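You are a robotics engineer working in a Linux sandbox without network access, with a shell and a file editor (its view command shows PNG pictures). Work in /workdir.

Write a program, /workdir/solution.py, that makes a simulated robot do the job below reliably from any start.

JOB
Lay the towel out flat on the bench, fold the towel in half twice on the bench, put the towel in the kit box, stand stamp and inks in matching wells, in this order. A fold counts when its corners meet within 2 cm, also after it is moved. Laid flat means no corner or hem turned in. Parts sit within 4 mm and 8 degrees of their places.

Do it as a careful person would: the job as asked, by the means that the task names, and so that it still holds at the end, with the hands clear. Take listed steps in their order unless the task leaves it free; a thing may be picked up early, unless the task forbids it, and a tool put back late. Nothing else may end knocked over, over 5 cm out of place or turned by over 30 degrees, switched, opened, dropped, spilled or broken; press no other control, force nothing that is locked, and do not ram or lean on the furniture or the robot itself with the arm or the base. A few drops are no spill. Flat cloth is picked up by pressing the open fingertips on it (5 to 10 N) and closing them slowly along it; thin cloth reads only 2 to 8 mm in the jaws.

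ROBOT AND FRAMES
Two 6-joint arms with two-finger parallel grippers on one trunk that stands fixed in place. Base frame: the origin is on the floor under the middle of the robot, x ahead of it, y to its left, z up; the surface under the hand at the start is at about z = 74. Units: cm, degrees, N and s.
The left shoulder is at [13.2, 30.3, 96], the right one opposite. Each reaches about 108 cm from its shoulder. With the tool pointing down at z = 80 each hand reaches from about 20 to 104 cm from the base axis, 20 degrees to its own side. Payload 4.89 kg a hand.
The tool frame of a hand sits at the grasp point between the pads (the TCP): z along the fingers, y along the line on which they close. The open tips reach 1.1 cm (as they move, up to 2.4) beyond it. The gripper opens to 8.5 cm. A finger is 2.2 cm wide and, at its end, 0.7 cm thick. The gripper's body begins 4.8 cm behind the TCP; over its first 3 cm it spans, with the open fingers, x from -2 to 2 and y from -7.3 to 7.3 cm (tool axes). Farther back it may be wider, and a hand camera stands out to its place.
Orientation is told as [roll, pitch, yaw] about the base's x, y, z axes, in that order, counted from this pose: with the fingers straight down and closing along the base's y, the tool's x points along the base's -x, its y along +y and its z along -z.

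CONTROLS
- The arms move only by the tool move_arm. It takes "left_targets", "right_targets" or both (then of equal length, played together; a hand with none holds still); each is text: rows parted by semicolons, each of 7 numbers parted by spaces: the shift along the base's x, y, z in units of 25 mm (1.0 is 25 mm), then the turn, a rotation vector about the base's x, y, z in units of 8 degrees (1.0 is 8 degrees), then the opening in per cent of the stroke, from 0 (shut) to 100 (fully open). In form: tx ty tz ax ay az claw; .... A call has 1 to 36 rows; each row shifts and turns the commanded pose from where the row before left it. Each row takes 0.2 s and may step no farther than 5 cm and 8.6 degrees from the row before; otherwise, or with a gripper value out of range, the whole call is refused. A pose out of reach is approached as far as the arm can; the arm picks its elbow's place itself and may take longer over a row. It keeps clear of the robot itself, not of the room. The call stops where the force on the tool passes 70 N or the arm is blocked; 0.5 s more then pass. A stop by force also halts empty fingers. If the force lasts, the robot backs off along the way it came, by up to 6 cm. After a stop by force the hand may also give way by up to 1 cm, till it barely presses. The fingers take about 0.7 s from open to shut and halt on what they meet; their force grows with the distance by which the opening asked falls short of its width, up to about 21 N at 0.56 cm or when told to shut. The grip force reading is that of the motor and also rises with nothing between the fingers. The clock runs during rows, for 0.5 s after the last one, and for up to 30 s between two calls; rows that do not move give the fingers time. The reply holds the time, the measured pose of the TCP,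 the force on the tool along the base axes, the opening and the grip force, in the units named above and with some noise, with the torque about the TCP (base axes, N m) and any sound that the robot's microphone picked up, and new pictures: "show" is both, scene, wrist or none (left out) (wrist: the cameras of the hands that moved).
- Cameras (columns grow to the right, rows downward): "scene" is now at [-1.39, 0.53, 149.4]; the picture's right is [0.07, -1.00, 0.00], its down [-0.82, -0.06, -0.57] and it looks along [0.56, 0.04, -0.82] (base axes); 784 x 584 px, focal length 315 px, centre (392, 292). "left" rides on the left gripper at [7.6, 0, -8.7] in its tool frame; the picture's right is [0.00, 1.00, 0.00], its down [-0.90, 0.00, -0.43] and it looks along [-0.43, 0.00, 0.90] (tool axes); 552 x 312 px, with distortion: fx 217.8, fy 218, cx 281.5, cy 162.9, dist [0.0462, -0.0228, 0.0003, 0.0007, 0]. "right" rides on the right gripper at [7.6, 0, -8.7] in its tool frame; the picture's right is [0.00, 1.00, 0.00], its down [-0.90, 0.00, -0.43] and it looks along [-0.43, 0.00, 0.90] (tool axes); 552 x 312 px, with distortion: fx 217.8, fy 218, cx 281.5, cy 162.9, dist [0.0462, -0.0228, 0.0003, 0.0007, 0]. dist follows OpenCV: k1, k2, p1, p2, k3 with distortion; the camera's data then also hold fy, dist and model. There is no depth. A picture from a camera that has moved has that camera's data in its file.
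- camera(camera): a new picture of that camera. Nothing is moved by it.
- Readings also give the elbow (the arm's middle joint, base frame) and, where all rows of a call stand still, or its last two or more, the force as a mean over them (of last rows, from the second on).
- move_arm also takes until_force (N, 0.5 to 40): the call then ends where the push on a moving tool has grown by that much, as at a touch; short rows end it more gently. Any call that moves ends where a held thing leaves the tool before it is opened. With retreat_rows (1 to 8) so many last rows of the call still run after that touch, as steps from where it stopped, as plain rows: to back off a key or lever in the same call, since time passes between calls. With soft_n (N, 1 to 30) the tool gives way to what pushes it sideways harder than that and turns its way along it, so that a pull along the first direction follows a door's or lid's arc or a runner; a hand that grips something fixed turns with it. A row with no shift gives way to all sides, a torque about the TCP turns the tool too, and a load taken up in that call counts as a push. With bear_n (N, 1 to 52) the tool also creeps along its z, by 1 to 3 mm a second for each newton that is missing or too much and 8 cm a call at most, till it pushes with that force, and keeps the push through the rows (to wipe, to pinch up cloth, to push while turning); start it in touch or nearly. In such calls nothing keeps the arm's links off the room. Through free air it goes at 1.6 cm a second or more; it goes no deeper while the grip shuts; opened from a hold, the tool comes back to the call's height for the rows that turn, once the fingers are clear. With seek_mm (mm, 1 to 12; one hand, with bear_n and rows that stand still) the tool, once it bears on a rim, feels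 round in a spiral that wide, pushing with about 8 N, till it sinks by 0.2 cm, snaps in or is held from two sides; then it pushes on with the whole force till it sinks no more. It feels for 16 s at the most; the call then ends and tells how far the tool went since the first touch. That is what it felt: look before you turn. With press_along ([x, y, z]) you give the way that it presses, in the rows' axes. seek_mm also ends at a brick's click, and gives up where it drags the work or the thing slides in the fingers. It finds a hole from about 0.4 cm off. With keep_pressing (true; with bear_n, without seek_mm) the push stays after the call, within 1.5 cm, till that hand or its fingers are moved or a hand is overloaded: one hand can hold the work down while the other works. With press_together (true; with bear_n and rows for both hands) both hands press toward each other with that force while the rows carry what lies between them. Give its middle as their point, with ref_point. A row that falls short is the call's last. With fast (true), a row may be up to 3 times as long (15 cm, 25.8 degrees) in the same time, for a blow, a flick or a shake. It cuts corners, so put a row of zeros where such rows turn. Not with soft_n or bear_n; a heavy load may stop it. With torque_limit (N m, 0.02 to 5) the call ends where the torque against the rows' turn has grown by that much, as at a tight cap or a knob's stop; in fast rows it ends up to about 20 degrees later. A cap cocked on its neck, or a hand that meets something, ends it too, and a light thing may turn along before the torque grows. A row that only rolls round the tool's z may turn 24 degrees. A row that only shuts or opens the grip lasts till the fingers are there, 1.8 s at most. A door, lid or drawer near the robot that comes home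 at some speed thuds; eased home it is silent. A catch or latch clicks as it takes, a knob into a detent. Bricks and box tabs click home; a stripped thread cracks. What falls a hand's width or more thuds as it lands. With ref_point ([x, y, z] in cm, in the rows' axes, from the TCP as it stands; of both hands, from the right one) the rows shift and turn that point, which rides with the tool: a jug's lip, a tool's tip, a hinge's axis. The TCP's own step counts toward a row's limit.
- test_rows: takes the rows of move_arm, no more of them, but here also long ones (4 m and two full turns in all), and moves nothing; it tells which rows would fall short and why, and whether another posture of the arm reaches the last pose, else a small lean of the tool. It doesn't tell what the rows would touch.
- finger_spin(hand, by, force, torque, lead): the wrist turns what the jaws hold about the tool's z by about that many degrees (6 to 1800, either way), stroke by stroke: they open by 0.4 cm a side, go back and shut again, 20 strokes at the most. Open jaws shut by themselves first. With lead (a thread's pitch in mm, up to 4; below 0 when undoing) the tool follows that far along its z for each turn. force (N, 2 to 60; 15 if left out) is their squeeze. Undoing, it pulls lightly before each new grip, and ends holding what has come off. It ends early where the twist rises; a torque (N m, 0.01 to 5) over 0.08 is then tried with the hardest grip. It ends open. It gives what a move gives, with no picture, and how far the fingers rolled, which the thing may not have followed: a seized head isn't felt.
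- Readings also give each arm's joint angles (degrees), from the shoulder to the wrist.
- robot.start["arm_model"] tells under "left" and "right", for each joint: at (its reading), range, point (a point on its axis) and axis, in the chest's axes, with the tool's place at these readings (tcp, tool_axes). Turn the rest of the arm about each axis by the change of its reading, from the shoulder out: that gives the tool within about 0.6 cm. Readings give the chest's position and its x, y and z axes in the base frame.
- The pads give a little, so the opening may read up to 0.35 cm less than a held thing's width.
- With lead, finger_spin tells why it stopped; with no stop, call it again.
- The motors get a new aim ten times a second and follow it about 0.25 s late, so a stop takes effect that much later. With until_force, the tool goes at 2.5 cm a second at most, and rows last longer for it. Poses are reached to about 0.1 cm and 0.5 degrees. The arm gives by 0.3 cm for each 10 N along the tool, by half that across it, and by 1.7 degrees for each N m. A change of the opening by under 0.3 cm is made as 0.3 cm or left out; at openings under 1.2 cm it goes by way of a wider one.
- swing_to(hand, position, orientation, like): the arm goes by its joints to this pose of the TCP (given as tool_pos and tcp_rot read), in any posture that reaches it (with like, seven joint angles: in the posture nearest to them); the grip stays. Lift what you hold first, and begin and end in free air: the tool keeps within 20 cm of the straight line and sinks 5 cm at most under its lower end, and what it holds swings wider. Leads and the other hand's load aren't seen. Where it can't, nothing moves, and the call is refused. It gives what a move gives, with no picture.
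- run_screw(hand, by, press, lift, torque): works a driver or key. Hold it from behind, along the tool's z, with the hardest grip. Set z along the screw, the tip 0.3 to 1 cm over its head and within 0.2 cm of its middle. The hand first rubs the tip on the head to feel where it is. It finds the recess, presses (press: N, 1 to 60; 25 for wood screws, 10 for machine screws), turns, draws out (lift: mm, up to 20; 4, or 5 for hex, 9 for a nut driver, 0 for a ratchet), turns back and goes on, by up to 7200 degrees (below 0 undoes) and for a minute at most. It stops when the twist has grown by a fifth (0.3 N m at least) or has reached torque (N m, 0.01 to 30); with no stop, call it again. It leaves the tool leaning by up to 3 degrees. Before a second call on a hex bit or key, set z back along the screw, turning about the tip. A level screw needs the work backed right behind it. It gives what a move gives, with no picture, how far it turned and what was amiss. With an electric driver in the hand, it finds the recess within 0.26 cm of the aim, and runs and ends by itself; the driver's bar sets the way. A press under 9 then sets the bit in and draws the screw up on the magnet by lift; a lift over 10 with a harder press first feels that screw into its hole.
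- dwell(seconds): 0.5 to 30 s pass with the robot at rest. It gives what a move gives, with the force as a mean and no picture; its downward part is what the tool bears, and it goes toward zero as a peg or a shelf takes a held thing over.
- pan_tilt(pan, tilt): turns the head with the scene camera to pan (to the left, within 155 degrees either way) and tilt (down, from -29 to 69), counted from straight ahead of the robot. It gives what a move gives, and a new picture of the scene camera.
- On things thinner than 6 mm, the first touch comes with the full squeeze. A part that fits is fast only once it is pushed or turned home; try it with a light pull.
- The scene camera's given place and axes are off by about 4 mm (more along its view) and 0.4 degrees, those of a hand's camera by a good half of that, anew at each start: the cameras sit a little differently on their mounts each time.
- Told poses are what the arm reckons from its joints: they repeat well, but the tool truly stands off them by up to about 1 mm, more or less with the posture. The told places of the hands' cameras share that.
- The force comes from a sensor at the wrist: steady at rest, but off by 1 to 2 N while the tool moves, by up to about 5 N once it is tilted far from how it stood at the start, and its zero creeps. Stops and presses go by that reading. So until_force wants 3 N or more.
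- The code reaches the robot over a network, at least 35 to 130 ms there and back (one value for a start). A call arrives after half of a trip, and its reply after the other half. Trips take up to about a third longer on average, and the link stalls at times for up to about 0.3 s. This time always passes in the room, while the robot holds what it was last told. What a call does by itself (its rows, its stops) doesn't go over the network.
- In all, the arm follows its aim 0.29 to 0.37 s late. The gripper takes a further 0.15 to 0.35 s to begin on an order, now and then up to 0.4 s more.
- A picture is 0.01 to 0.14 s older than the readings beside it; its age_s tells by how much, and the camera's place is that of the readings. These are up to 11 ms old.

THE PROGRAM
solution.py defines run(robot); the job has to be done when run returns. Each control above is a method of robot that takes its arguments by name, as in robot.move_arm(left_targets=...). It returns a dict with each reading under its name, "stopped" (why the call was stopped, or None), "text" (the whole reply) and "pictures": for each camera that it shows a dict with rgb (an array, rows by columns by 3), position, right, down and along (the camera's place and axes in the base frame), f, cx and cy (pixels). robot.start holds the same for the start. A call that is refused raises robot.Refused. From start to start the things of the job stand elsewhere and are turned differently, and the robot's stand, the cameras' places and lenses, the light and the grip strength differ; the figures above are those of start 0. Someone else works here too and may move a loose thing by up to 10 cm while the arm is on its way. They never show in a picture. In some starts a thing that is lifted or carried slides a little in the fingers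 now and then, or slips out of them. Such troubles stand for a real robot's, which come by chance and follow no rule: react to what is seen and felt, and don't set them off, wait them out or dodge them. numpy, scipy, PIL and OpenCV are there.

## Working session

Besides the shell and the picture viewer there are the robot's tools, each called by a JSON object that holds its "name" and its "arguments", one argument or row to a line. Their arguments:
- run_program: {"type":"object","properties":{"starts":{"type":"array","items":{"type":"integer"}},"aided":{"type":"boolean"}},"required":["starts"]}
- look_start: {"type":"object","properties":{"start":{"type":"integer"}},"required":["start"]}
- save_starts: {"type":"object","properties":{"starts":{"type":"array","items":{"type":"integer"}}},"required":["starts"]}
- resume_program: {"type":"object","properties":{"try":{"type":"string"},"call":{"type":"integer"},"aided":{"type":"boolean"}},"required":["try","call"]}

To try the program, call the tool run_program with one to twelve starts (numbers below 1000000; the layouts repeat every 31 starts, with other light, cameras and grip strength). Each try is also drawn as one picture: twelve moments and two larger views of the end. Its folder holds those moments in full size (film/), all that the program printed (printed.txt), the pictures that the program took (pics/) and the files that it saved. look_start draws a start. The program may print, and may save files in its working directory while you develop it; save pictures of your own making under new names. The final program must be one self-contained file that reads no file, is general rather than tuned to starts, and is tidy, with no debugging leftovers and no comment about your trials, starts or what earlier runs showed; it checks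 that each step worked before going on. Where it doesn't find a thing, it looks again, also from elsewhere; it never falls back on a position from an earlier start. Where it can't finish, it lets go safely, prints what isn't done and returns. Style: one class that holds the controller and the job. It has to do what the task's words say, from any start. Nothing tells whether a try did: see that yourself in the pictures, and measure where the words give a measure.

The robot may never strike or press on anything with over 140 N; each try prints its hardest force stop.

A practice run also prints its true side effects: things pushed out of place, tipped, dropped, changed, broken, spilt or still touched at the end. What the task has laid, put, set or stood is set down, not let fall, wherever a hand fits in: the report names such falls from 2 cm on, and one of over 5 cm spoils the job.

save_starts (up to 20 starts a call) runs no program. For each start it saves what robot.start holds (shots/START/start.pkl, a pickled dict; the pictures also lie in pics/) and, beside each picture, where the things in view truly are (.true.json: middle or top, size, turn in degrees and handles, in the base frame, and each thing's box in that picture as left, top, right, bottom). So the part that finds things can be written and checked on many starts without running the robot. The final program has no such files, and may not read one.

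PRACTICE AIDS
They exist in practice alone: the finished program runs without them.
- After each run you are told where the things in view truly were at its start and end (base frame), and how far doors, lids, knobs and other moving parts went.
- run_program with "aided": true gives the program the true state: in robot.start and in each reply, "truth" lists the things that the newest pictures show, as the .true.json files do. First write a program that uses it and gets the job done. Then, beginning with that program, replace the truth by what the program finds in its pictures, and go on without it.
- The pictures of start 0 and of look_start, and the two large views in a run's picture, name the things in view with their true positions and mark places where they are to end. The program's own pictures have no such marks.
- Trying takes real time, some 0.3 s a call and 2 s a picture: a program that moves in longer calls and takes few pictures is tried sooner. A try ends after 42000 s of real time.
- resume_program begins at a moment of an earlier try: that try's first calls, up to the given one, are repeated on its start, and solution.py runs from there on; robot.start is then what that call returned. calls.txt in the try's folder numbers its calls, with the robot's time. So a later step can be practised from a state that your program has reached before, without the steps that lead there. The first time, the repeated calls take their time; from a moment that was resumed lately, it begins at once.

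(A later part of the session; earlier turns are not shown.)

View /workdir/tmp/a.png

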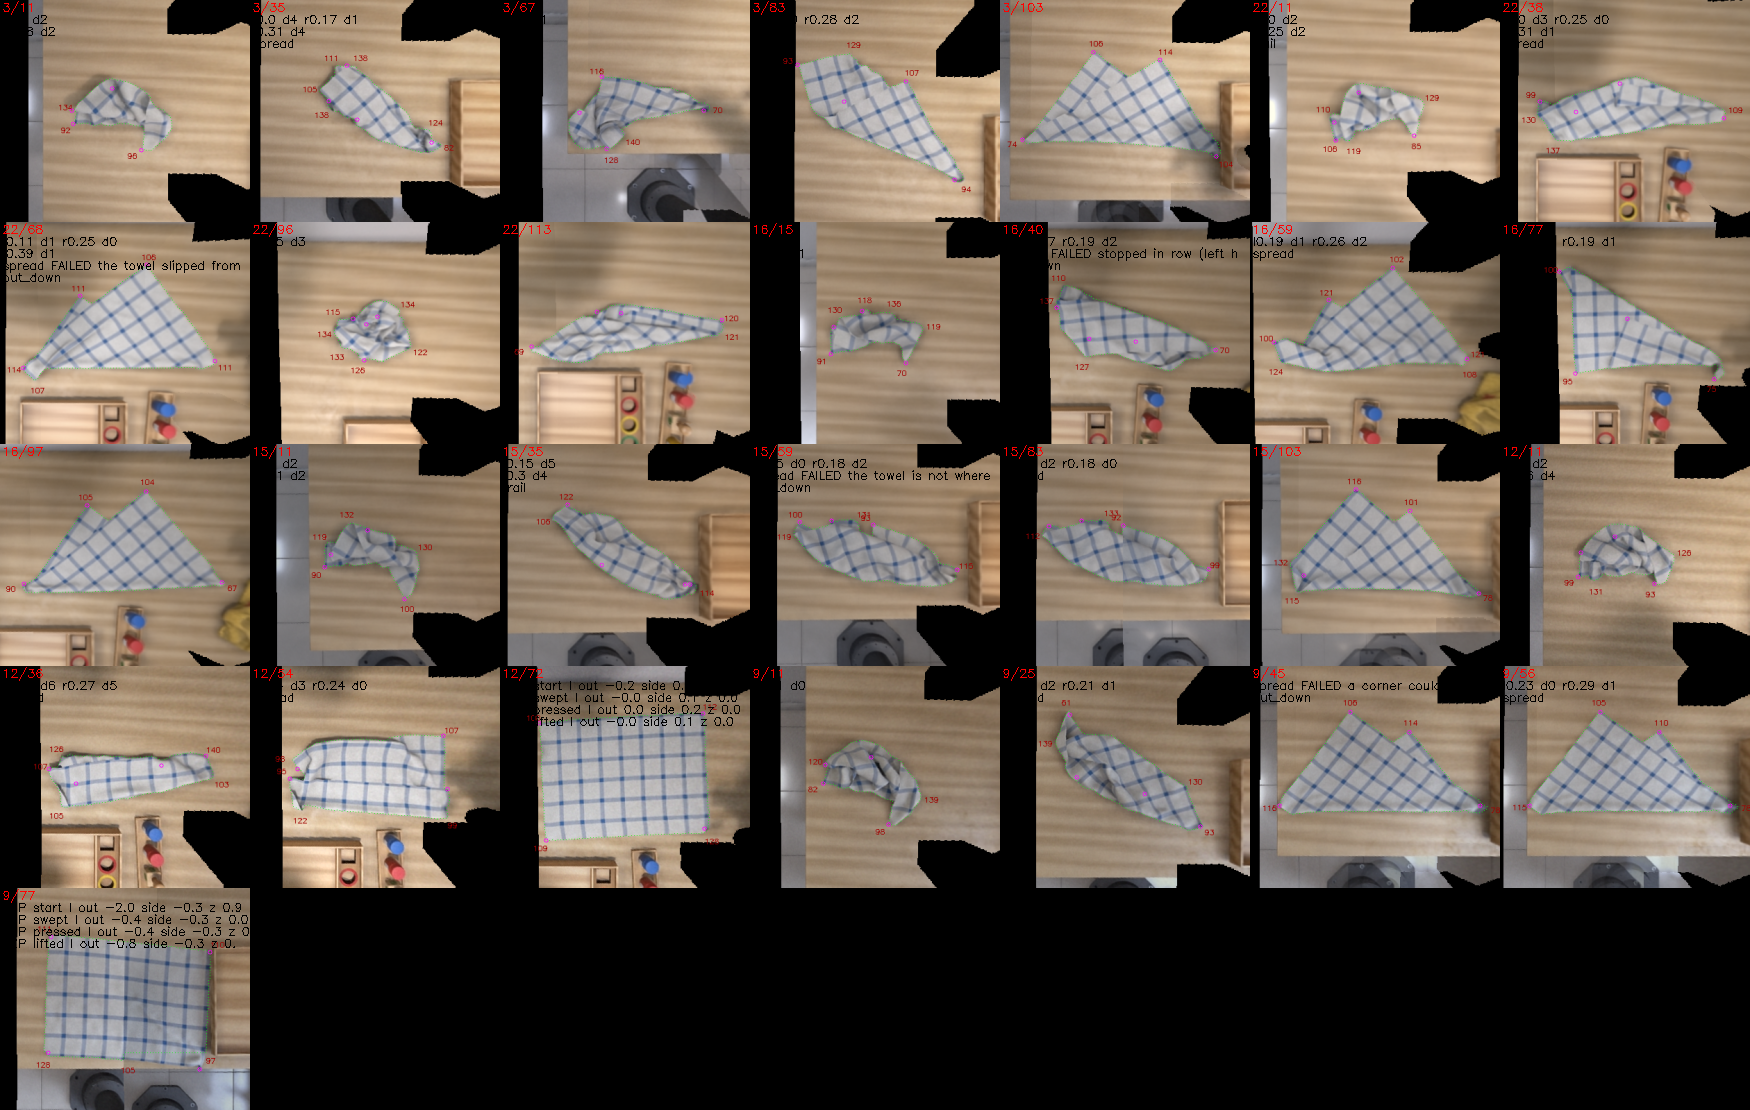

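```bash
cd /workdir; for s in 4 7 9 16 17 22 29; do echo == $s; grep -h "GAP f2.see\|GAP bx.see\|>> BOX \|GAP f2.rel" runs/034_start$s/log.txt | cut -c4-200 | sed 's/GAP //; s/03\/12//; s/01\/23//; s/02\/13//' | head -12; done; grep -h -B3 "FAILED stopped" runs/03[45]*/log.txt | cut -c1-260
```

```text
== 4
f2.see 320  4.2 1.8 [-4.1, 1.0, -0.5] [0.8, 1.6, 0.3] top 1.8
BOX 320 [16.6 47.8 19.  47.6] [0.4 0.2 1.2 0.8] 1.0
f2.rel 333  5.6 1.8  2.3 4.7  1.2 3.5 [[-1.1,0.2,0.5],[0.7,1.6,0.8],[0.0,0.0,0.2],[4.1,2.1,1.3]] top 3.5
bx.see 345  5.8 1.8  2.7 4.6  1.3 3.4 [[0.0,0.0,0.0],[2.0,1.7,0.8],[1.3,0.2,0.2],[5.3,2.4,0.1]] top 3.5
BOX 345 [19.  24.6 17.6 23.7] [0.3 2.1 0.3 0.7] 1.5
bx.see 354  5.8 1.8  3.0 4.4  1.5 3.3 [[0.0,0.0,0.0],[2.8,0.5,0.8],[1.4,-0.5,0.2],[5.8,-0.7,0.1]] top 3.6
BOX 354 [19.3 25.3 16.9 23.4] [0.  3.  0.1 1.1] 1.9
== 7
f2.see 292  2.0 0.6 [-1.5, 1.1, -0.8] [0.4, 0.5, 0.1] top 1.7
BOX 292 [17.1 47.7 17.1 48.5] [0.6 0.2 0.6 0.8] 0.7
f2.rel 305  2.7 0.7  1.0 2.4  0.7 1.8 [[-0.9,-2.3,1.0],[-0.4,-1.7,0.3],[-0.7,-2.3,0.3],[0.0,0.0,0.0]] top 2.4
bx.see 317  2.6 0.7  1.2 2.5  0.8 1.9 [[-1.4,-2.2,0.4],[-0.3,-1.8,0.4],[-0.6,-2.4,0.4],[0.0,0.0,0.0]] top 2.3
BOX 317 [17.9 25.2 17.2 24. ] [1.3 1.5 0.1 0.2] 1.1
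bx.see 327  2.6 0.7  1.1 2.5  0.9 1.9 [[-2.1,1.5,0.4],[-1.8,0.4,0.4],[-2.4,0.7,0.4],[0.0,0.0,0.0]] top 2.3
BOX 327 [24.2 17.2 24.2 17.8] [1.4 0.1 0.3 1.3] 1.1
bx.see 345  2.5 0.5  1.2 1.7  0.7 1.3 [[-1.8,1.6,1.1],[-0.9,0.8,1.1],[-1.3,1.1,1.0],[0.0,0.0,0.6]] top 2.9
BOX 345 [25.3 18.  24.  18.1] [1.6 0.3 0.5 0.4] 1.1
== 9
f2.see 202  2.5 1.7 [-1.6, -0.0, -1.9] [1.1, 1.2, 0.6] top 2.0
BOX 202 [17.3 48.6 17.2 48. ] [0.7 0.4 0.7 0.3] 0.8
f2.rel 215  5.5 1.8  3.3 5.8  2.9 4.3 [[0.7,-1.7,2.4],[1.2,1.2,0.9],[0.0,0.0,0.2],[5.2,1.4,2.4]] top 4.0
bx.see 227  4.5 1.8  1.5 5.0  1.2 3.5 [[0.7,-0.2,1.1],[1.2,1.2,0.8],[0.0,0.0,0.1],[4.6,2.0,0.6]] top 3.9
BOX 227 [17.5 24.8 17.2 23.8] [1.  1.2 0.3 0.5] 0.9
bx.see 237  4.4 1.7  1.4 5.0  1.6 3.6 [[0.0,-0.9,1.5],[1.2,-1.1,0.8],[0.0,0.0,0.2],[2.2,-4.5,0.4]] top 3.0
BOX 237 [25.7 17.1 22.9 17.5] [2.2 0.8 0.3 0.1] 1.8
bx.see 254  4.3 1.9  1.9 4.2  1.1 3.2 [[-0.9,-0.1,1.6],[0.5,-1.3,2.2],[0.0,0.0,0.9],[0.2,-4.2,1.0]] top 3.0
BOX 254 [24.6 17.4 24.1 17.6] [0.9 0.3 0.5 0.2] 0.7
f2.see 438  1.0 1.1 [0.0, 1.0, -0.2] [0.1, -0.8, -0.7] top 1.6
BOX 438 [17.1 47.7 17.5 48. ] [0.4 0.1 0.3 0.6] 0.4
f2.rel 451  0.9 6.4  4.7 3.0  2.1 4.0 [[0.0,0.0,0.0],[0.2,-3.2,3.5],[0.4,2.1,0.0],[0.1,-0.9,0.2]] top 4.2
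== 16
f2.see 109  1.1 1.2 [-0.9, -0.0, -0.7] [-0.3, 0.8, -0.8] top 1.3
BOX 109 [17.1 47.7 17.1 47.6] [0.6 0.3 0.1 0.7] 0.7
f2.rel 123  2.4 0.7  2.2 1.6  2.2 2.2 [[-1.9,-0.7,0.8],[0.0,0.0,0.0],[0.2,-0.6,0.2],[-0.1,-2.2,0.1]] top 3.3
bx.see 136  2.4 0.7  2.2 1.8  2.3 2.3 [[-2.0,-0.6,0.7],[0.0,0.0,0.0],[0.2,-0.6,0.2],[-0.3,-2.3,0.3]] top 2.9
BOX 136 [17.5 25.2 19.8 24.4] [0.3 0.2 1.9 2. ] 1.6
bx.see 145  2.4 0.7  2.3 1.7  2.3 2.3 [[0.8,-2.0,0.8],[0.0,0.0,0.0],[0.6,0.2,0.2],[2.3,-0.2,0.3]] top 2.9
BOX 145 [24.1 17.6 25.6 20.1] [1.5 0.4 0.2 1.9] 1.6
bx.see 164  3.2 0.6  2.4 1.6  2.7 2.1 [[-0.7,-2.2,1.0],[0.0,0.0,0.5],[0.5,0.2,0.8],[1.8,-0.3,1.6]] top 3.1
BOX 164 [24.4 17.6 27.  20.4] [1.2 0.9 0.4 2.4] 2.1
f2.see 357  0.6 0.4 [-0.4, -0.4, 0.1] [0.4, 0.2, 0.0] top 1.4
BOX 357 [17.1 48.1 17.1 48. ] [0.6 0.1 0.6 0.5] 0.5
f2.rel 371  0.5 0.8  0.9 1.9  1.6 1.2 [[0.0,0.0,0.2],[-0.5,-0.5,0.8],[-0.7,-1.3,0.7],[0.4,0.2,0.3]] top 2.1
== 17
f2.see 469  4.7 4.2 [4.4, -0.1, 1.8] [4.0, -0.7, 1.0] top 1.9
BOX 469 [15.4 46.6 15.3 48. ] [0.6 0.5 0.1 1. ] 1.2
f2.rel 483  4.8 3.9  0.6 1.4  4.0 4.7 [[4.8,0.3,0.3],[4.6,0.9,0.2],[0.9,0.3,1.1],[0.0,0.0,0.0]] top 2.9
bx.see 495  4.7 3.9  0.8 1.4  4.2 4.7 [[4.7,0.2,0.3],[4.6,1.0,0.2],[0.7,1.2,0.1],[0.0,0.0,0.0]] top 2.8
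BOX 495 [15.4 24.2 15.8 24.1] [0.8 0.7 0.1 0.4] 0.7
== 22
f2.see 87  1.9 1.4 [-1.8, -0.6, 0.0] [-0.3, 0.6, 1.2] top 1.8
BOX 87 [17.4 47.3 17.4 48.3] [0.4 0.4 0.4 0.1] 0.8
f2.rel 101  25.7 1.2  2.8 23.9  3.4 24.1 [[-1.3,-1.5,2.8],[-1.1,-0.0,0.4],[0.0,0.0,0.0],[4.7,23.4,0.7]] top 3.8
bx.see 114  26.9 1.2  3.3 23.4  3.6 23.7 [[0.0,0.0,0.0],[0.2,3.3,0.0],[1.4,3.3,0.0],[6.1,26.2,0.7]] top 3.7
BOX 114 [18.1 33.2 19.2 20.5] [0.7 1.8 2.  0.1] 2.2
== 29
f2.see 503  0.6 2.1 [-0.5, -0.3, -0.1] [1.0, 0.7, 1.7] top 1.9
BOX 503 [17.2 47.8 17.1 47.7] [0.4 0.1 0.4 0.5] 0.7
f2.rel 517  0.5 2.2  1.6 1.9  2.0 1.1 [[-0.7,-1.4,0.2],[0.0,0.0,0.0],[-0.8,-0.6,2.0],[-0.4,-1.0,0.2]] top 2.5
bx.see 529  0.5 1.1  1.5 1.3  1.5 1.1 [[-0.3,-1.5,0.2],[0.0,0.0,0.0],[-0.5,-0.2,1.0],[0.0,-1.1,0.2]] top 2.5
BOX 529 [17.8 24.5 17.5 24.4] [1.6 0.7 0.1 0.2] 1.4
bx.see 540  0.5 1.1  1.5 1.4  1.6 1.1 [[-1.5,0.1,0.2],[0.0,0.0,0.0],[-0.1,0.4,1.0],[-1.1,-0.2,0.2]] top 2.6
BOX 540 [24.2 17.6 24.8 17.5] [0.4 0.1 0.2 1.6] 1.6
bx.see 557  0.5 2.3  1.5 1.4  1.2 1.0 [[-1.4,0.6,0.7],[0.0,0.0,0.5],[-1.5,1.2,1.7],[-0.9,0.4,0.7]] top 3.5
BOX 557 [24.9 17.4 24.3 18.2] [1.6 0.1 0.1 1. ] 1.1
```

```bash
cd /workdir; for f in runs/03[45]*/log.txt; do grep -B2 "FAILED at [0-9]* stopped\|FAILED at [0-9]* a hand" $f | cut -c1-300 | sed "s|^|${f:5:11} |"; done; grep -h "FAILED" runs/03[45]*/log.txt | cut -d' ' -f2,6- | cut -c1-60 | sort | uniq -c; cat runs/034_start3/calls.txt | sed -n '96,99p;390,394p' | cut -c1-250
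```

```text
034_start16 291 t629 r1929 lay_flat/spread/carry  l[109.3,24.5,109.4,-90.1,47.0,-7.8] F[1.9,0.4,-0.4] w0.26 r[109.2,-18.6,109.4,-89.9,49.6,11.5] F[0.7,1.0,0.9] w0.16 
034_start16 292 t634 r1956 lay_flat/spread/carry  l[73.2,24.5,75.0,-134.9,19.7,-19.2] F[2.2,0.8,2.0] w0.26 r[73.3,-18.5,75.1,-45.1,7.0,6.8] F[0.3,0.4,1.4] w0.0 stopped in row 23 (right hand): the held thing left the tool; the commanded pose is now th
034_start16 >> spread FAILED at 292 stopped in row 23 (right hand): the held thing left the tool; the commanded pose is now th
034_start17 46 t99 r475 lay_flat/spread/carry  l[110.8,53.1,104.3,80.0,44.5,4.8] F[0.5,-2.3,2.0] w0.08 r[101.0,-2.2,104.3,-99.9,35.5,15.2] F[-1.1,1.3,-1.0] w0.36 
034_start17 47 t101 r497 lay_flat/spread/carry  l[97.8,54.6,95.0,65.6,37.0,-5.8] F[0.4,-0.5,1.5] w0.0 r[88.1,0.2,95.1,-85.6,24.4,10.2] F[-0.4,-0.2,-0.3] w0.36 stopped in row 8 (left hand): the held thing left the tool; the commanded pose is now the 
034_start17 >> spread FAILED at 47 stopped in row 8 (left hand): the held thing left the tool; the commanded pose is now the 
034_start22 >> pinch 142 l w 0.17 c1 [-2.4  2.  -1.4] lean 10 sw 0 r w 0.25 c3 [-7.2 -9.2 -1.3] lean 2 sw 0
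034_start22 143 t311 r993 lay_flat/spread/carry  l[90.5,10.6,107.1,-80.2,13.5,-6.4] F[-0.5,0.3,-0.8] w0.03 r[88.0,-21.1,107.3,63.7,8.5,2.3] F[0.4,0.8,-0.4] w0.25 stopped in row 18 (left hand): the held thing left the tool; the commanded pose is now the
034_start22 >> spread FAILED at 143 stopped in row 18 (left hand): the held thing left the tool; the commanded pose is now the
034_start3/ 96 t219 r919 lay_flat/spread/carry  l[86.3,52.4,109.4,89.9,-0.1,0.0] F[-0.2,-1.0,-1.0] w0.25 r[86.2,5.5,109.3,89.9,18.5,10.6] F[0.2,0.1,-0.4] w0.11 
034_start3/ 97 t223 r933 lay_flat/spread/carry  l[58.7,52.3,84.0,55.5,18.9,-18.9] F[0.4,-1.7,-1.6] w0.25 r[58.7,5.6,84.0,124.2,15.2,13.4] F[0.0,-0.6,0.3] w0.0 stopped in row 17 (right hand): the held thing left the tool; the commanded pose is now th
034_start3/ >> spread FAILED at 97 stopped in row 17 (right hand): the held thing left the tool; the commanded pose is now th
034_start3/ --
034_start3/ 391 t940 r2062 spread/take/close_up right 
034_start3/ 392 t943 r2064 pinch/touch_down/travel  l[79.4,41.4,77.5,-41.5,-1.6,-2.0] F[0.4,0.5,-1.4] w3.25 r[66.3,1.1,77.5,7.6,-0.1,2.0] F[-1.4,-0.5,1.8] w3.25 stopped in row 5 (right hand): the force on the tool passed its limit at 70 N (the reading
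034_start3/ >> pinch FAILED at 392 stopped in row 5 (right hand): the force on the tool passed its limit at 70 N (the reading
034_start3/ >> spread FAILED at 392 stopped in row 5 (right hand): the force on the tool passed its limit at 70 N (the reading
034_start7/ 143 t360 r1110 lay_flat/spread/carry  l[86.2,46.7,109.4,90.0,0.1,0.1] F[-0.2,-0.1,0.2] w0.16 r[86.2,1.2,109.4,-89.8,15.2,8.2] F[0.6,-0.3,-0.7] w0.12 
034_start7/ 144 t365 r1128 lay_flat/spread/carry  l[55.7,46.8,80.3,50.7,17.7,-17.4] F[-0.1,-0.8,0.1] w0.16 r[55.8,1.3,80.3,-50.4,14.3,13.4] F[1.5,-0.6,0.1] w0.0 stopped in row 19 (right hand): the held thing left the tool; the commanded pose is now th
034_start7/ >> spread FAILED at 144 stopped in row 19 (right hand): the held thing left the tool; the commanded pose is now th
034_start7/ --
034_start7/ 200 t514 r1492 lay_flat/spread/carry  l[86.2,52.1,104.4,-90.0,-0.0,0.1] F[-0.3,-1.1,-0.7] w0.23 r[86.2,-4.1,104.3,90.2,7.6,3.8] F[0.2,1.1,-0.1] w0.2 
034_start7/ 201 t519 r1508 lay_flat/spread/carry  l[56.8,49.4,75.9,-134.0,24.4,-24.3] F[0.5,-0.5,0.2] w0.23 r[56.2,-1.6,75.5,134.6,0.4,-0.1] F[0.0,-0.1,0.5] w0.2 
034_start7/ >> spread FAILED at 201 a hand did not get to its place
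034_start9/ 379 t879 r2805 lay_flat/spread/carry  l[94.2,42.7,109.4,90.2,11.9,0.4] F[0.1,0.4,0.1] w0.16 r[94.3,-2.8,109.4,-90.0,25.3,11.0] F[-1.2,0.5,0.1] w0.21 
034_start9/ 380 t885 r2834 lay_flat/spread/carry  l[58.3,42.6,75.0,44.6,24.6,-25.1] F[-0.8,0.3,-1.5] w0.0 r[58.2,-2.6,75.0,-45.3,7.0,7.3] F[0.5,0.6,1.1] w0.21 stopped in row 24 (left hand): the held thing left the tool; the commanded pose is now the
034_start9/ >> spread FAILED at 380 stopped in row 24 (left hand): the held thing left the tool; the commanded pose is now the
035_start16 51 t102 r386 spread/carry  l[109.2,30.2,104.4,-90.4,40.7,-4.7] F[0.9,-1.3,-1.0] w0.19 r[109.3,-24.3,104.2,90.1,42.2,7.4] F[0.7,1.5,0.5] w0.19 
035_start16 52 t106 r408 spread/carry  l[80.8,30.2,76.8,-133.4,25.6,-23.7] F[1.7,1.0,1.3] w0.0 r[80.7,-24.2,76.9,133.6,8.2,7.0] F[0.2,1.1,0.6] w0.19 stopped in row 17 (left hand): the held thing left the tool; the commanded pose is now the
035_start16 >> spread FAILED at 52 stopped in row 17 (left hand): the held thing left the tool; the commanded pose is now the
      1 draw_out a corner could not be pinched
      1 pinch stopped in row 5 (right hand): the force on the tool p
      2 spread a corner could not be pinched
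      1 spread a hand did not get to its place
      1 spread stopped in row 17 (left hand): the held thing left th
      1 spread stopped in row 17 (right hand): the held thing left t
      1 spread stopped in row 18 (left hand): the held thing left th
      1 spread stopped in row 19 (right hand): the held thing left t
      1 spread stopped in row 23 (right hand): the held thing left t
      1 spread stopped in row 24 (left hand): the held thing left th
      1 spread stopped in row 5 (right hand): the force on the tool 
      1 spread stopped in row 8 (left hand): the held thing left the
      1 spread the towel is not where it was
      2 spread the towel slipped from a hand
96 218.6 s move_arm
97 222.6 s move_arm
98 225.1 s move_arm
99 226.6 s move_arm
390 940.6 s camera
391 940.8 s camera
392 942.7 s move_arm
393 944.2 s move_arm
394 945.7 s move_arm
```

```bash
cd /workdir; cat > dev/nudge.py <<'E'
# which calls moved things other than the towel
import sys,glob; sys.path.insert(0,'dev'); from t5 import *
for run in sorted(r for a in sys.argv[1:] for r in glob.glob('runs/'+a+'*')):
    L={int(l.split()[0]):l.split()[3] for l in open(run+'/log.txt') if l[0].isdigit()}; last={}
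    for n,c,s,T,_ in recs(run):
        for k,t in T.items():
            if 'towel' in k or 'centre' not in t or '_top' in k: continue
            v=np.array([*t['centre'],t.get('yaw',0)/10,t.get('tilt',0)/10])
            if k in last and np.abs(v-last[k][1]).max()>0.45 and not any('seat' in x or 'insert' in x or 'part' in x or 'clasp' in x or 'pick' in x for m,x in L.items() if n-25<m<=n):
                print(run[5:],k,n,v-last[k][1])
            if k not in last or np.abs(v-last[k][1]).max()>0.45: last[k]=(n,v)
E
python3 dev/nudge.py 034 035
```

```text
034_start22 kit box 360 [ 2.2  1.   0.  -0.5  0. ]
034_start22 kit box 361 [ 0.2 -0.1  0.6  0.   0.2]
034_start22 kit box 362 [19.9 -3.1 33.8  0.5  1.3]
034_start22 kit box 363 [-0.1 14.1 -0.3  0.   0. ]
034_start22 kit box 364 [ 23.   -6.1 -14.4  -0.2   3. ]
034_start22 kit box 365 [-33.5  12.4 -19.7  -4.3  -4.5]
034_start22 kit box 367 [-2.   1.7  0.   0.1  0. ]
034_start22 kit box 385 [-1.   0.4  0.   0.   0. ]
034_start22 kit box 387 [-2.2  1.3  0.   0.2  0. ]
034_start29 kit box 49 [-0.1 -0.5  0.   0.1  0. ]Traceback (most recent call last):
  File "/workdir/dev/nudge.py", line 4, in <module>
    L={int(l.split()[0]):l.split()[3] for l in open(run+'/log.txt') if l[0].isdigit()}; last={}
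                         ~~~~~~~~~^^^
IndexError: list index out of range
```

```bash
cd /workdir; awk '/SEEN 34/{f=1} /SEEN 37/{f=0} f' runs/034_start22/log.txt | cut -c1-200 | head -40; sed -i 's/if l\[0\].isdigit()}/if l[0].isdigit() and len(l.split())>3}/' dev/nudge.py; python3 dev/nudge.py 034 035 | grep -v start22; rm -f tmp/a.png; python3 dev/seq.py 034_start22:270:440
```

```text
034_start29 kit box 49 [-0.1 -0.5  0.   0.1  0. ]
```

View /workdir/tmp/a.png

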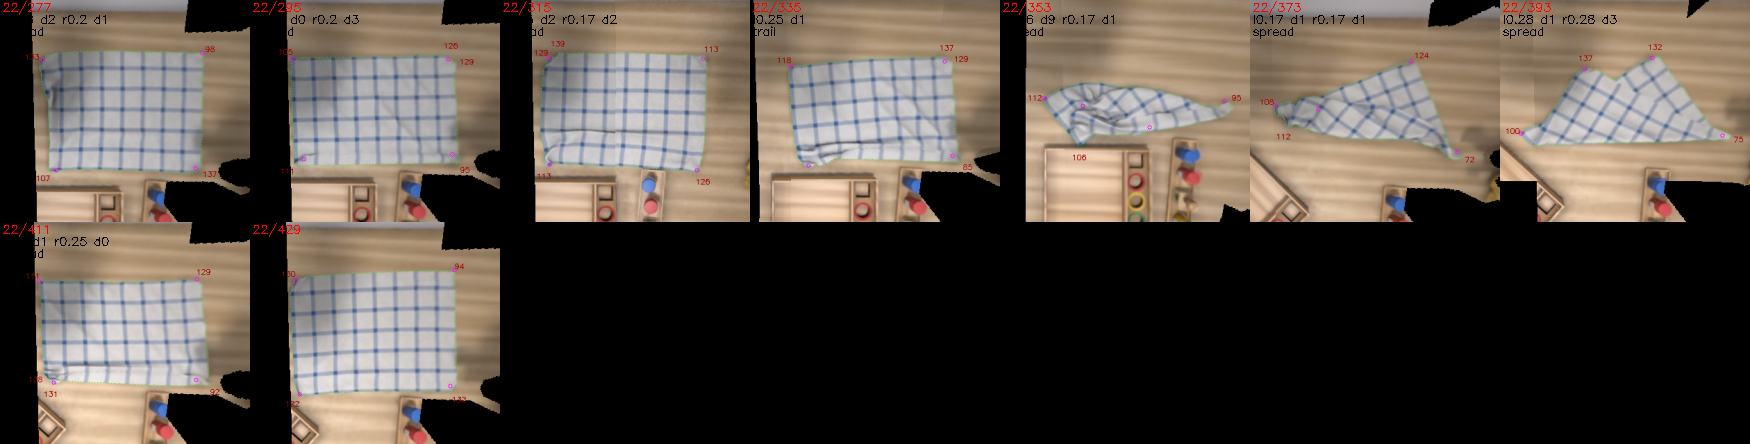

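```bash
cd /workdir; awk '/SEEN 353/{f=1} /SEEN 373/{f=0} f' runs/034_start22/log.txt | cut -c1-220 | head -30; cat runs/034_start22/printed.txt | tail -5; python3 - <<'E'
import sys; sys.path.insert(0,'dev'); from t5 import *
for s in (3,17,22,26,29):
    R=recs(f'runs/034_start{s}'); A,B=R[12][3],R[-1][3]
    print(s,[(k,np.round(np.subtract(B[k]['centre'],A[k]['centre']),1).tolist(),round(B[k].get('yaw',0)-A[k].get('yaw',0))) for k in A if 'centre' in A[k] and ('pot' in k or 'stamp' in k or 'box' in k or 'tray' in k)])
E
```

```text
>> SEEN 353 area 36 true 0.35 [85.8 28.2  7.3 54.3] [30.7  5.1  0.2  0.1] 7.3 Z [0.9 0.  1.6 0.8] [31.5 23.  40.9 11.4]
354 t797 r2429 take/close_up/travel  l[69.0,15.8,84.6,-95.0,0.3,0.2] F[-0.2,-0.5,0.3] w8.51 r[83.2,-19.8,84.6,41.2,0.1,-0.1] F[-0.1,0.6,0.1] w8.51 
355 t797 r2430 spread/take/close_up left 
356 t797 r2431 spread/take/close_up right 
357 t800 r2433 pinch/touch_down/travel  l[69.2,20.0,76.8,-94.0,1.7,-0.2] F[0.0,0.2,0.2] w3.16 r[80.7,-21.0,76.9,64.6,-1.8,0.8] F[-0.1,0.6,0.1] w3.16 
358 t802 r2440 take/pinch/touch_down  l[69.3,20.0,74.6,-94.0,1.6,-0.2] F[0.1,-0.8,0.9] w3.19 stopped in row 8 (left hand): the force on the tool changed by as much as was asked; the c
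359 t805 r2455 take/pinch/touch_down  r[80.7,-21.0,74.2,64.6,-1.9,0.8] F[-0.2,0.2,1.6] w3.16 stopped in row 10 (right hand): the force on the tool changed by as much as was asked; the
360 t809 r2484 take/pinch/stroke  l[70.7,19.8,74.6,-94.5,1.7,-0.0] F[-5.8,0.4,7.4] w0.56 r[79.3,-20.3,74.3,64.6,-1.7,0.6] F[2.0,0.3,7.8] w0.17 
361 t810 r2498 take/pinch/lift  l[70.9,19.9,75.7,-94.3,2.0,-0.1] F[-1.1,0.2,-3.1] w0.56 r[79.2,-20.3,75.3,64.6,-1.9,0.6] F[0.3,-0.4,-0.4] w0.17 
>> pinch 361 l w 0.56 c3 [-9.2  0.1 -1. ] lean 2 sw 0 r w 0.17 c2 [-0.1  0.4  0.7] lean 2 sw 0
362 t816 r2538 lay_flat/spread/carry  l[90.2,17.9,112.5,-89.9,13.5,-3.1] F[0.0,0.0,-5.4] w0.56 r[90.0,-21.8,112.4,-89.8,11.1,2.5] F[-0.2,0.1,-0.8] w0.17 
363 t823 r2573 lay_flat/spread/tauten  l[90.1,32.0,112.4,-90.0,14.0,-3.1] F[-0.7,-1.9,-4.7] w0.56 r[90.1,-21.6,112.4,-89.8,11.5,2.9] F[-0.3,2.7,-0.3] w0.17 stopped in row 30 (right hand): the force on the tool changed by
364 t826 r2601 lay_flat/spread/carry  l[110.2,26.2,104.3,-90.2,43.8,-7.1] F[-0.2,-0.4,-6.4] w0.56 r[110.2,-26.3,104.2,-89.8,44.2,6.9] F[-0.3,1.5,-0.5] w0.17 
365 t832 r2633 lay_flat/spread/carry  l[79.2,26.3,75.3,-135.1,23.3,-23.5] F[2.5,-1.4,3.4] w1.85 r[79.4,-26.3,75.1,-45.1,20.1,19.7] F[-0.5,0.2,0.0] w0.17 
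366 t834 r2653 spread/release/set_jaws  l[79.1,26.3,75.5,-135.3,22.1,-22.3] F[0.0,0.1,1.7] w1.71 r[79.4,-26.3,75.1,-45.1,20.1,19.7] F[-0.4,0.4,0.1] w1.57 
367 t836 r2661 lay_flat/spread/release  l[76.7,28.7,79.2,-134.6,17.4,-17.8] F[-1.1,0.4,-1.4] w1.6 r[76.9,-28.8,79.3,-45.3,14.1,13.9] F[0.3,0.1,0.3] w1.57 stopped in row 5 (left hand): the held thing left the tool; the co
368 t838 r2662 release/shake_off/set_jaws  l[76.8,28.7,79.2,-134.6,17.5,-17.7] F[-0.4,0.1,-1.5] w8.48 r[77.0,-28.8,79.2,-45.3,14.1,13.9] F[-0.2,0.3,0.1] w8.51 
369 t839 r2663 release/shake_off/lift  l[76.7,28.7,84.2,-134.6,17.4,-17.6] F[-0.5,0.2,-1.4] w8.48 r[76.9,-28.7,84.3,-45.3,14.1,13.9] F[-0.1,0.2,-0.4] w8.51 
   TOWEL  [[93.9,24.5,75.1],[106.6,-14.6,74.1],[80.3,-27.9,75.9],[92.7,12.2,74.2]] 0.45 77.4
>> spread done 369
370 t842 r2666 find_towel/look_at/travel  l[82.2,11.3,113.5,-90.1,11.1,-4.5] F[-0.7,0.5,-0.4] w8.48 
371 t842 r2666 lay_flat/find_towel/look_at left 
372 t845 r2668 find_towel/look_at/travel  l[85.1,18.6,113.5,-89.6,11.6,-3.5] F[-0.4,0.1,-0.2] w8.48 
373 t845 r2670 lay_flat/find_towel/look_at left 
EXC d self.state['time']>1050: raise Late()
                                                   ^^^^^^^^^^^^
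<run_path>.Late

3 [('dot stamp', [0.0, 0.0, 0.0], 0), ('red ink pot', [0.0, 0.0, 0.0], 0), ('yellow ink pot', [0.0, 0.0, 0.0], 0), ('green ink pot', [0.0, 0.0, 0.0], 0), ('blue ink pot', [0.0, 0.0, 0.0], 0), ('ink tray', [0.0, 0.0, 0.0], 0), ('kit box', [0.0, 0.1, 0.0], 0)]
17 [('dot stamp', [0.0, 0.0, 0.0], 0), ('red ink pot', [0.0, 0.0, 0.0], 0), ('yellow ink pot', [0.0, 0.0, 0.0], 0), ('green ink pot', [0.0, 0.0, 0.0], 0), ('blue ink pot', [0.0, 0.0, 0.0], 0), ('ink tray', [0.0, 0.0, 0.0], 0), ('kit box', [0.0, 0.0, 0.0], 0)]
22 [('dot stamp', [0.0, 0.0, 0.0], 0), ('red ink pot', [0.0, 0.0, 0.0], 0), ('yellow ink pot', [0.0, 0.0, 0.0], 0), ('green ink pot', [0.0, 0.0, 0.0], 0), ('blue ink pot', [0.0, 0.0, 0.0], 0), ('ink tray', [0.0, 0.0, 0.0], 0), ('kit box', [6.5, 21.6, 0.0], -42)]
26 [('dot stamp', [0.0, 0.0, 0.0], 0), ('red ink pot', [0.0, 0.0, 0.0], 0), ('yellow ink pot', [0.0, 0.0, 0.0], 0), ('green ink pot', [0.0, 0.0, 0.0], 0), ('blue ink pot', [0.0, 0.0, 0.0], 0), ('ink tray', [0.0, 0.0, 0.0], 0), ('kit box', [0.0, 0.0, 0.0], 0)]
29 [('dot stamp', [0.0, 0.0, 0.0], 0), ('red ink pot', [0.0, 0.0, 0.0], 0), ('yellow ink pot', [0.0, 0.0, 0.0], 0), ('green ink pot', [0.0, 0.0, 0.0], 0), ('blue ink pot', [0.0, 0.0, 0.0], 0), ('kit box', [-0.2, -0.9, 0.0], 2), ('ink tray', [0.0, 0.0, 0.0], 0)]
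```

```bash
cd /workdir; cat > tmp/z3.py <<'E'
import pickle,sys,glob,re,numpy as np,cv2
sys.path.insert(0,'dev'); from t5 import *
pts={0:[],1:[]}; G={0:[],1:[]}
for run in sorted(glob.glob('runs/0[123]*')):
    try: R={r[0]:r for r in recs(run)}
    except Exception: continue
    for l in open(run+'/log.txt'):
        w=l.split()
        if l.startswith('>> pinch') and w[2].isdigit():
            for h,x,c,v in re.findall(r'([lr]) w ([\d.]+) c(\d) \[([^\]]*)\]',l):
                v=np.array(v.split(),float)
                if np.linalg.norm(v[:2])<3 and R[int(w[2])][3]['towel']['lies_open']>0.8: G[int(c)%2].append([float(x),*v])
        if l.startswith('>> SEEN') and w[2].isdigit():
            t=R[int(w[2])][3].get('towel')
            if not t or t['lies_open']<0.96: continue
            K=np.array(t['own_corners'])
            for c in range(4):
                a,b,o=K[c^1],K[3-c],K[(c+2)%4]
                if abs(np.linalg.norm((a-o)[:2])-34.4)<0.5 and abs(np.linalg.norm((b-o)[:2])-47.3)<0.5 and abs(np.linalg.norm((a-b)[:2])-58.5)<0.6:
                    d=(a+b-o-K[c])[:2]; pts[c%2].append([d@(b-o)[:2]/47.3,d@(a-o)[:2]/34.4,K[c,2]-74.1])
im=np.full((840,1260,3),255,np.uint8)
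def plot(k,X,Y,C,lim,name):
    ox,oy=20+420*(k%3),400+420*(k//3)
    for i in range(7): cv2.line(im,(ox+60*i,oy),(ox+60*i,oy-360),(220,220,220)); cv2.line(im,(ox,oy-60*i),(ox+360,oy-60*i),(220,220,220))
    for x,y,c in zip(X,Y,C): cv2.circle(im,(int(ox+60*x+np.random.randn()),int(oy-60*y+np.random.randn())),2,(255,0,0) if c else (0,0,255),-1)
    cv2.putText(im,name,(ox,oy-370),0,.5,(0,0,0))
for p in (0,1):
    P=np.array(pts[p]); g=np.array(G[p]); print(len(P),len(g))
    plot(3*p,P[:,0],P[:,1],P[:,2]<0.15,6,f'par{p} in-long vs in-short (blue: on bench)')
    plot(3*p+1,np.hypot(P[:,0],P[:,1]),P[:,2],P[:,2]<0.15,6,'inward vs z')
    plot(3*p+2,g[:,0]*10,g[:,3]+2,abs(g[:,2])<0.8,6,'10w vs depth+2 (red: off to side)')
cv2.imwrite('tmp/a.png',im)
E
rm -f tmp/a.png; python3 tmp/z3.py
```

```text
9 191
39 155
```

View /workdir/tmp/a.png

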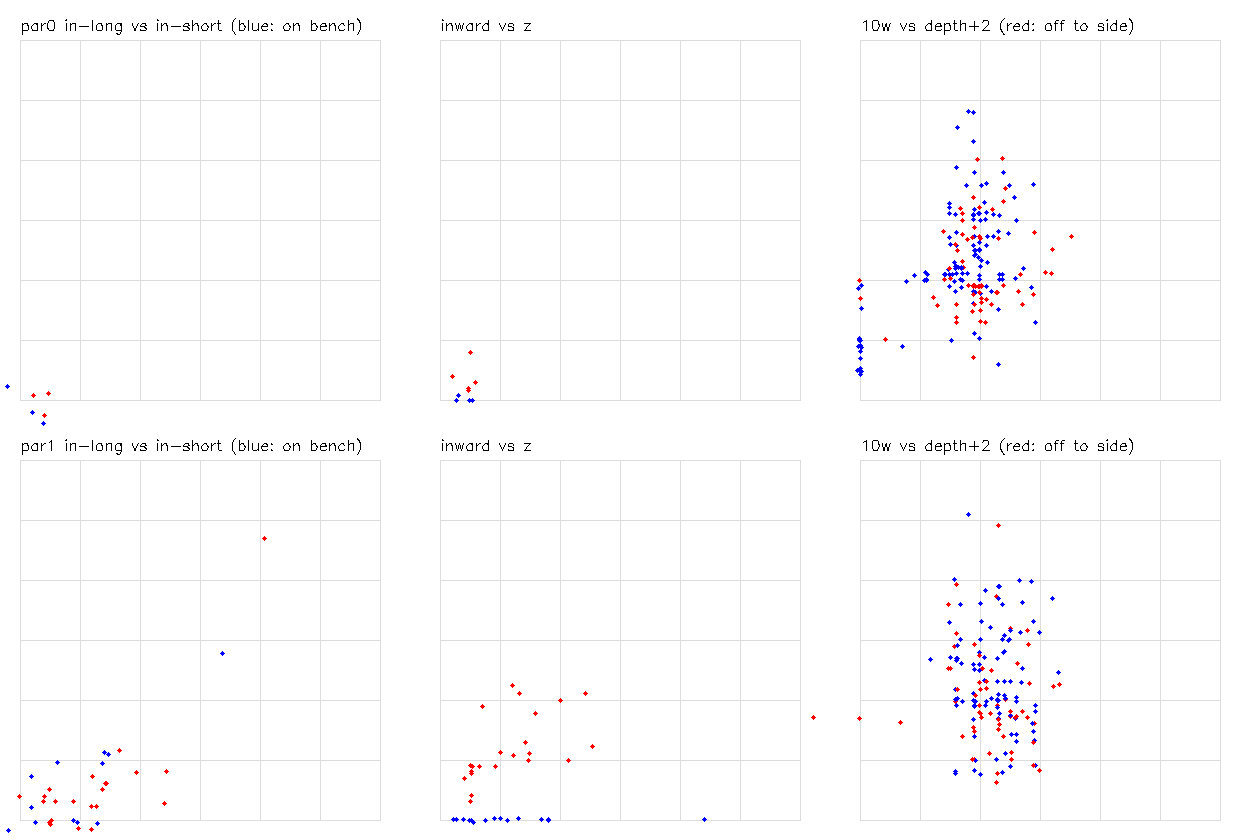

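```bash
cd /workdir; cat > dev/bot.py <<'E'
# how far the bottom corners moved between the look before a fold and its end
import sys,glob,re; sys.path.insert(0,'dev'); from t5 import *
for run in sorted((r for a in sys.argv[1:] for r in glob.glob('runs/'+a+'*'))):
    R={r[0]:r for r in recs(run)}; L=open(run+'/log.txt').read(); K=lambda n:np.array(R[int(n)][3]['towel']['own_corners'])
    for m in re.finditer(r'FLAT (\d+)(?:(?!FLAT).)*?GAP f1.pin (\d+)(?:(?!f1.pin|FLAT).)*?GAP f1.hold (\d+)(?:(?!f1.pin|FLAT).)*?GAP f2.see (\d+)(?:(?!FLAT).)*?GAP f2.hold (\d+)',L,re.S):
        a,b,c,d,e=map(K,m.groups()); near=np.argsort(a[:,0])[:2]; near=near[np.argsort(-a[near,1])]
        st=near[np.linalg.norm((e-d)[near],axis=1).argmin()]
        print(run[5:].ljust(12),'pinch',(b-a)[near,:2].ravel(),'arc',(c-b)[near,:2].ravel(),'iron',(d-c)[near,:2].ravel(),'| f2',(e-d)[st,:2])
E
python3 dev/bot.py 030 031 034
```

```text
034_start16  pinch [ 0.1 -0.1  0.8 -0.5] arc [-0.3 -0.2 -1.3  0.6] iron [ 0.   0.  -0.3 -0.4] | f2 [0.  0.4]
034_start16  pinch [0.7 0.1 0.1 0.1] arc [-0.2 -0.7 -3.3 -0.3] iron [ 0.1 -0.9 -2.1 -1.6] | f2 [0.  0.1]
034_start17  pinch [ 0.3  0.1  0.1 -0.1] arc [-1.3  0.4  0.   0.5] iron [-1.1 -2.  -2.9 -0.7] | f2 [0. 0.]
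034_start22  pinch [0.5 0.4 0.2 0. ] arc [-0.6  0.5 -1.7 -1.2] iron [ 0.  -0.1 -0.2 -0.9] | f2 [0.1 0.4]
034_start29  pinch [ 0.4  0.  -0.3  0. ] arc [-0.7  0.  -0.7  0.2] iron [-0.2  0.5  0.   0. ] | f2 [ 0.  -0.3]
034_start4   pinch [0.6 0.4 0.1 0.1] arc [-0.3 -0.9 -2.9  0. ] iron [ 0.   0.   0.1 -0.5] | f2 [0. 0.]
034_start7   pinch [ 0.3  0.1  0.3 -0.3] arc [-0.5  0.1 -1.2  0. ] iron [-0.7  0.6 -0.1 -0.5] | f2 [ 0.2 -0.2]
034_start9   pinch [0.6 0.2 0.2 0.3] arc [ 0.   0.  -0.3  0.1] iron [-0.2  0.3 -0.1 -0.2] | f2 [ 0.1 -0.5]
034_start9   pinch [ 0.2 -0.2  0.4 -0.2] arc [-0.3  0.   0.   0. ] iron [-0.1  0.3  0.1 -0.1] | f2 [ 0.  -0.5]
```

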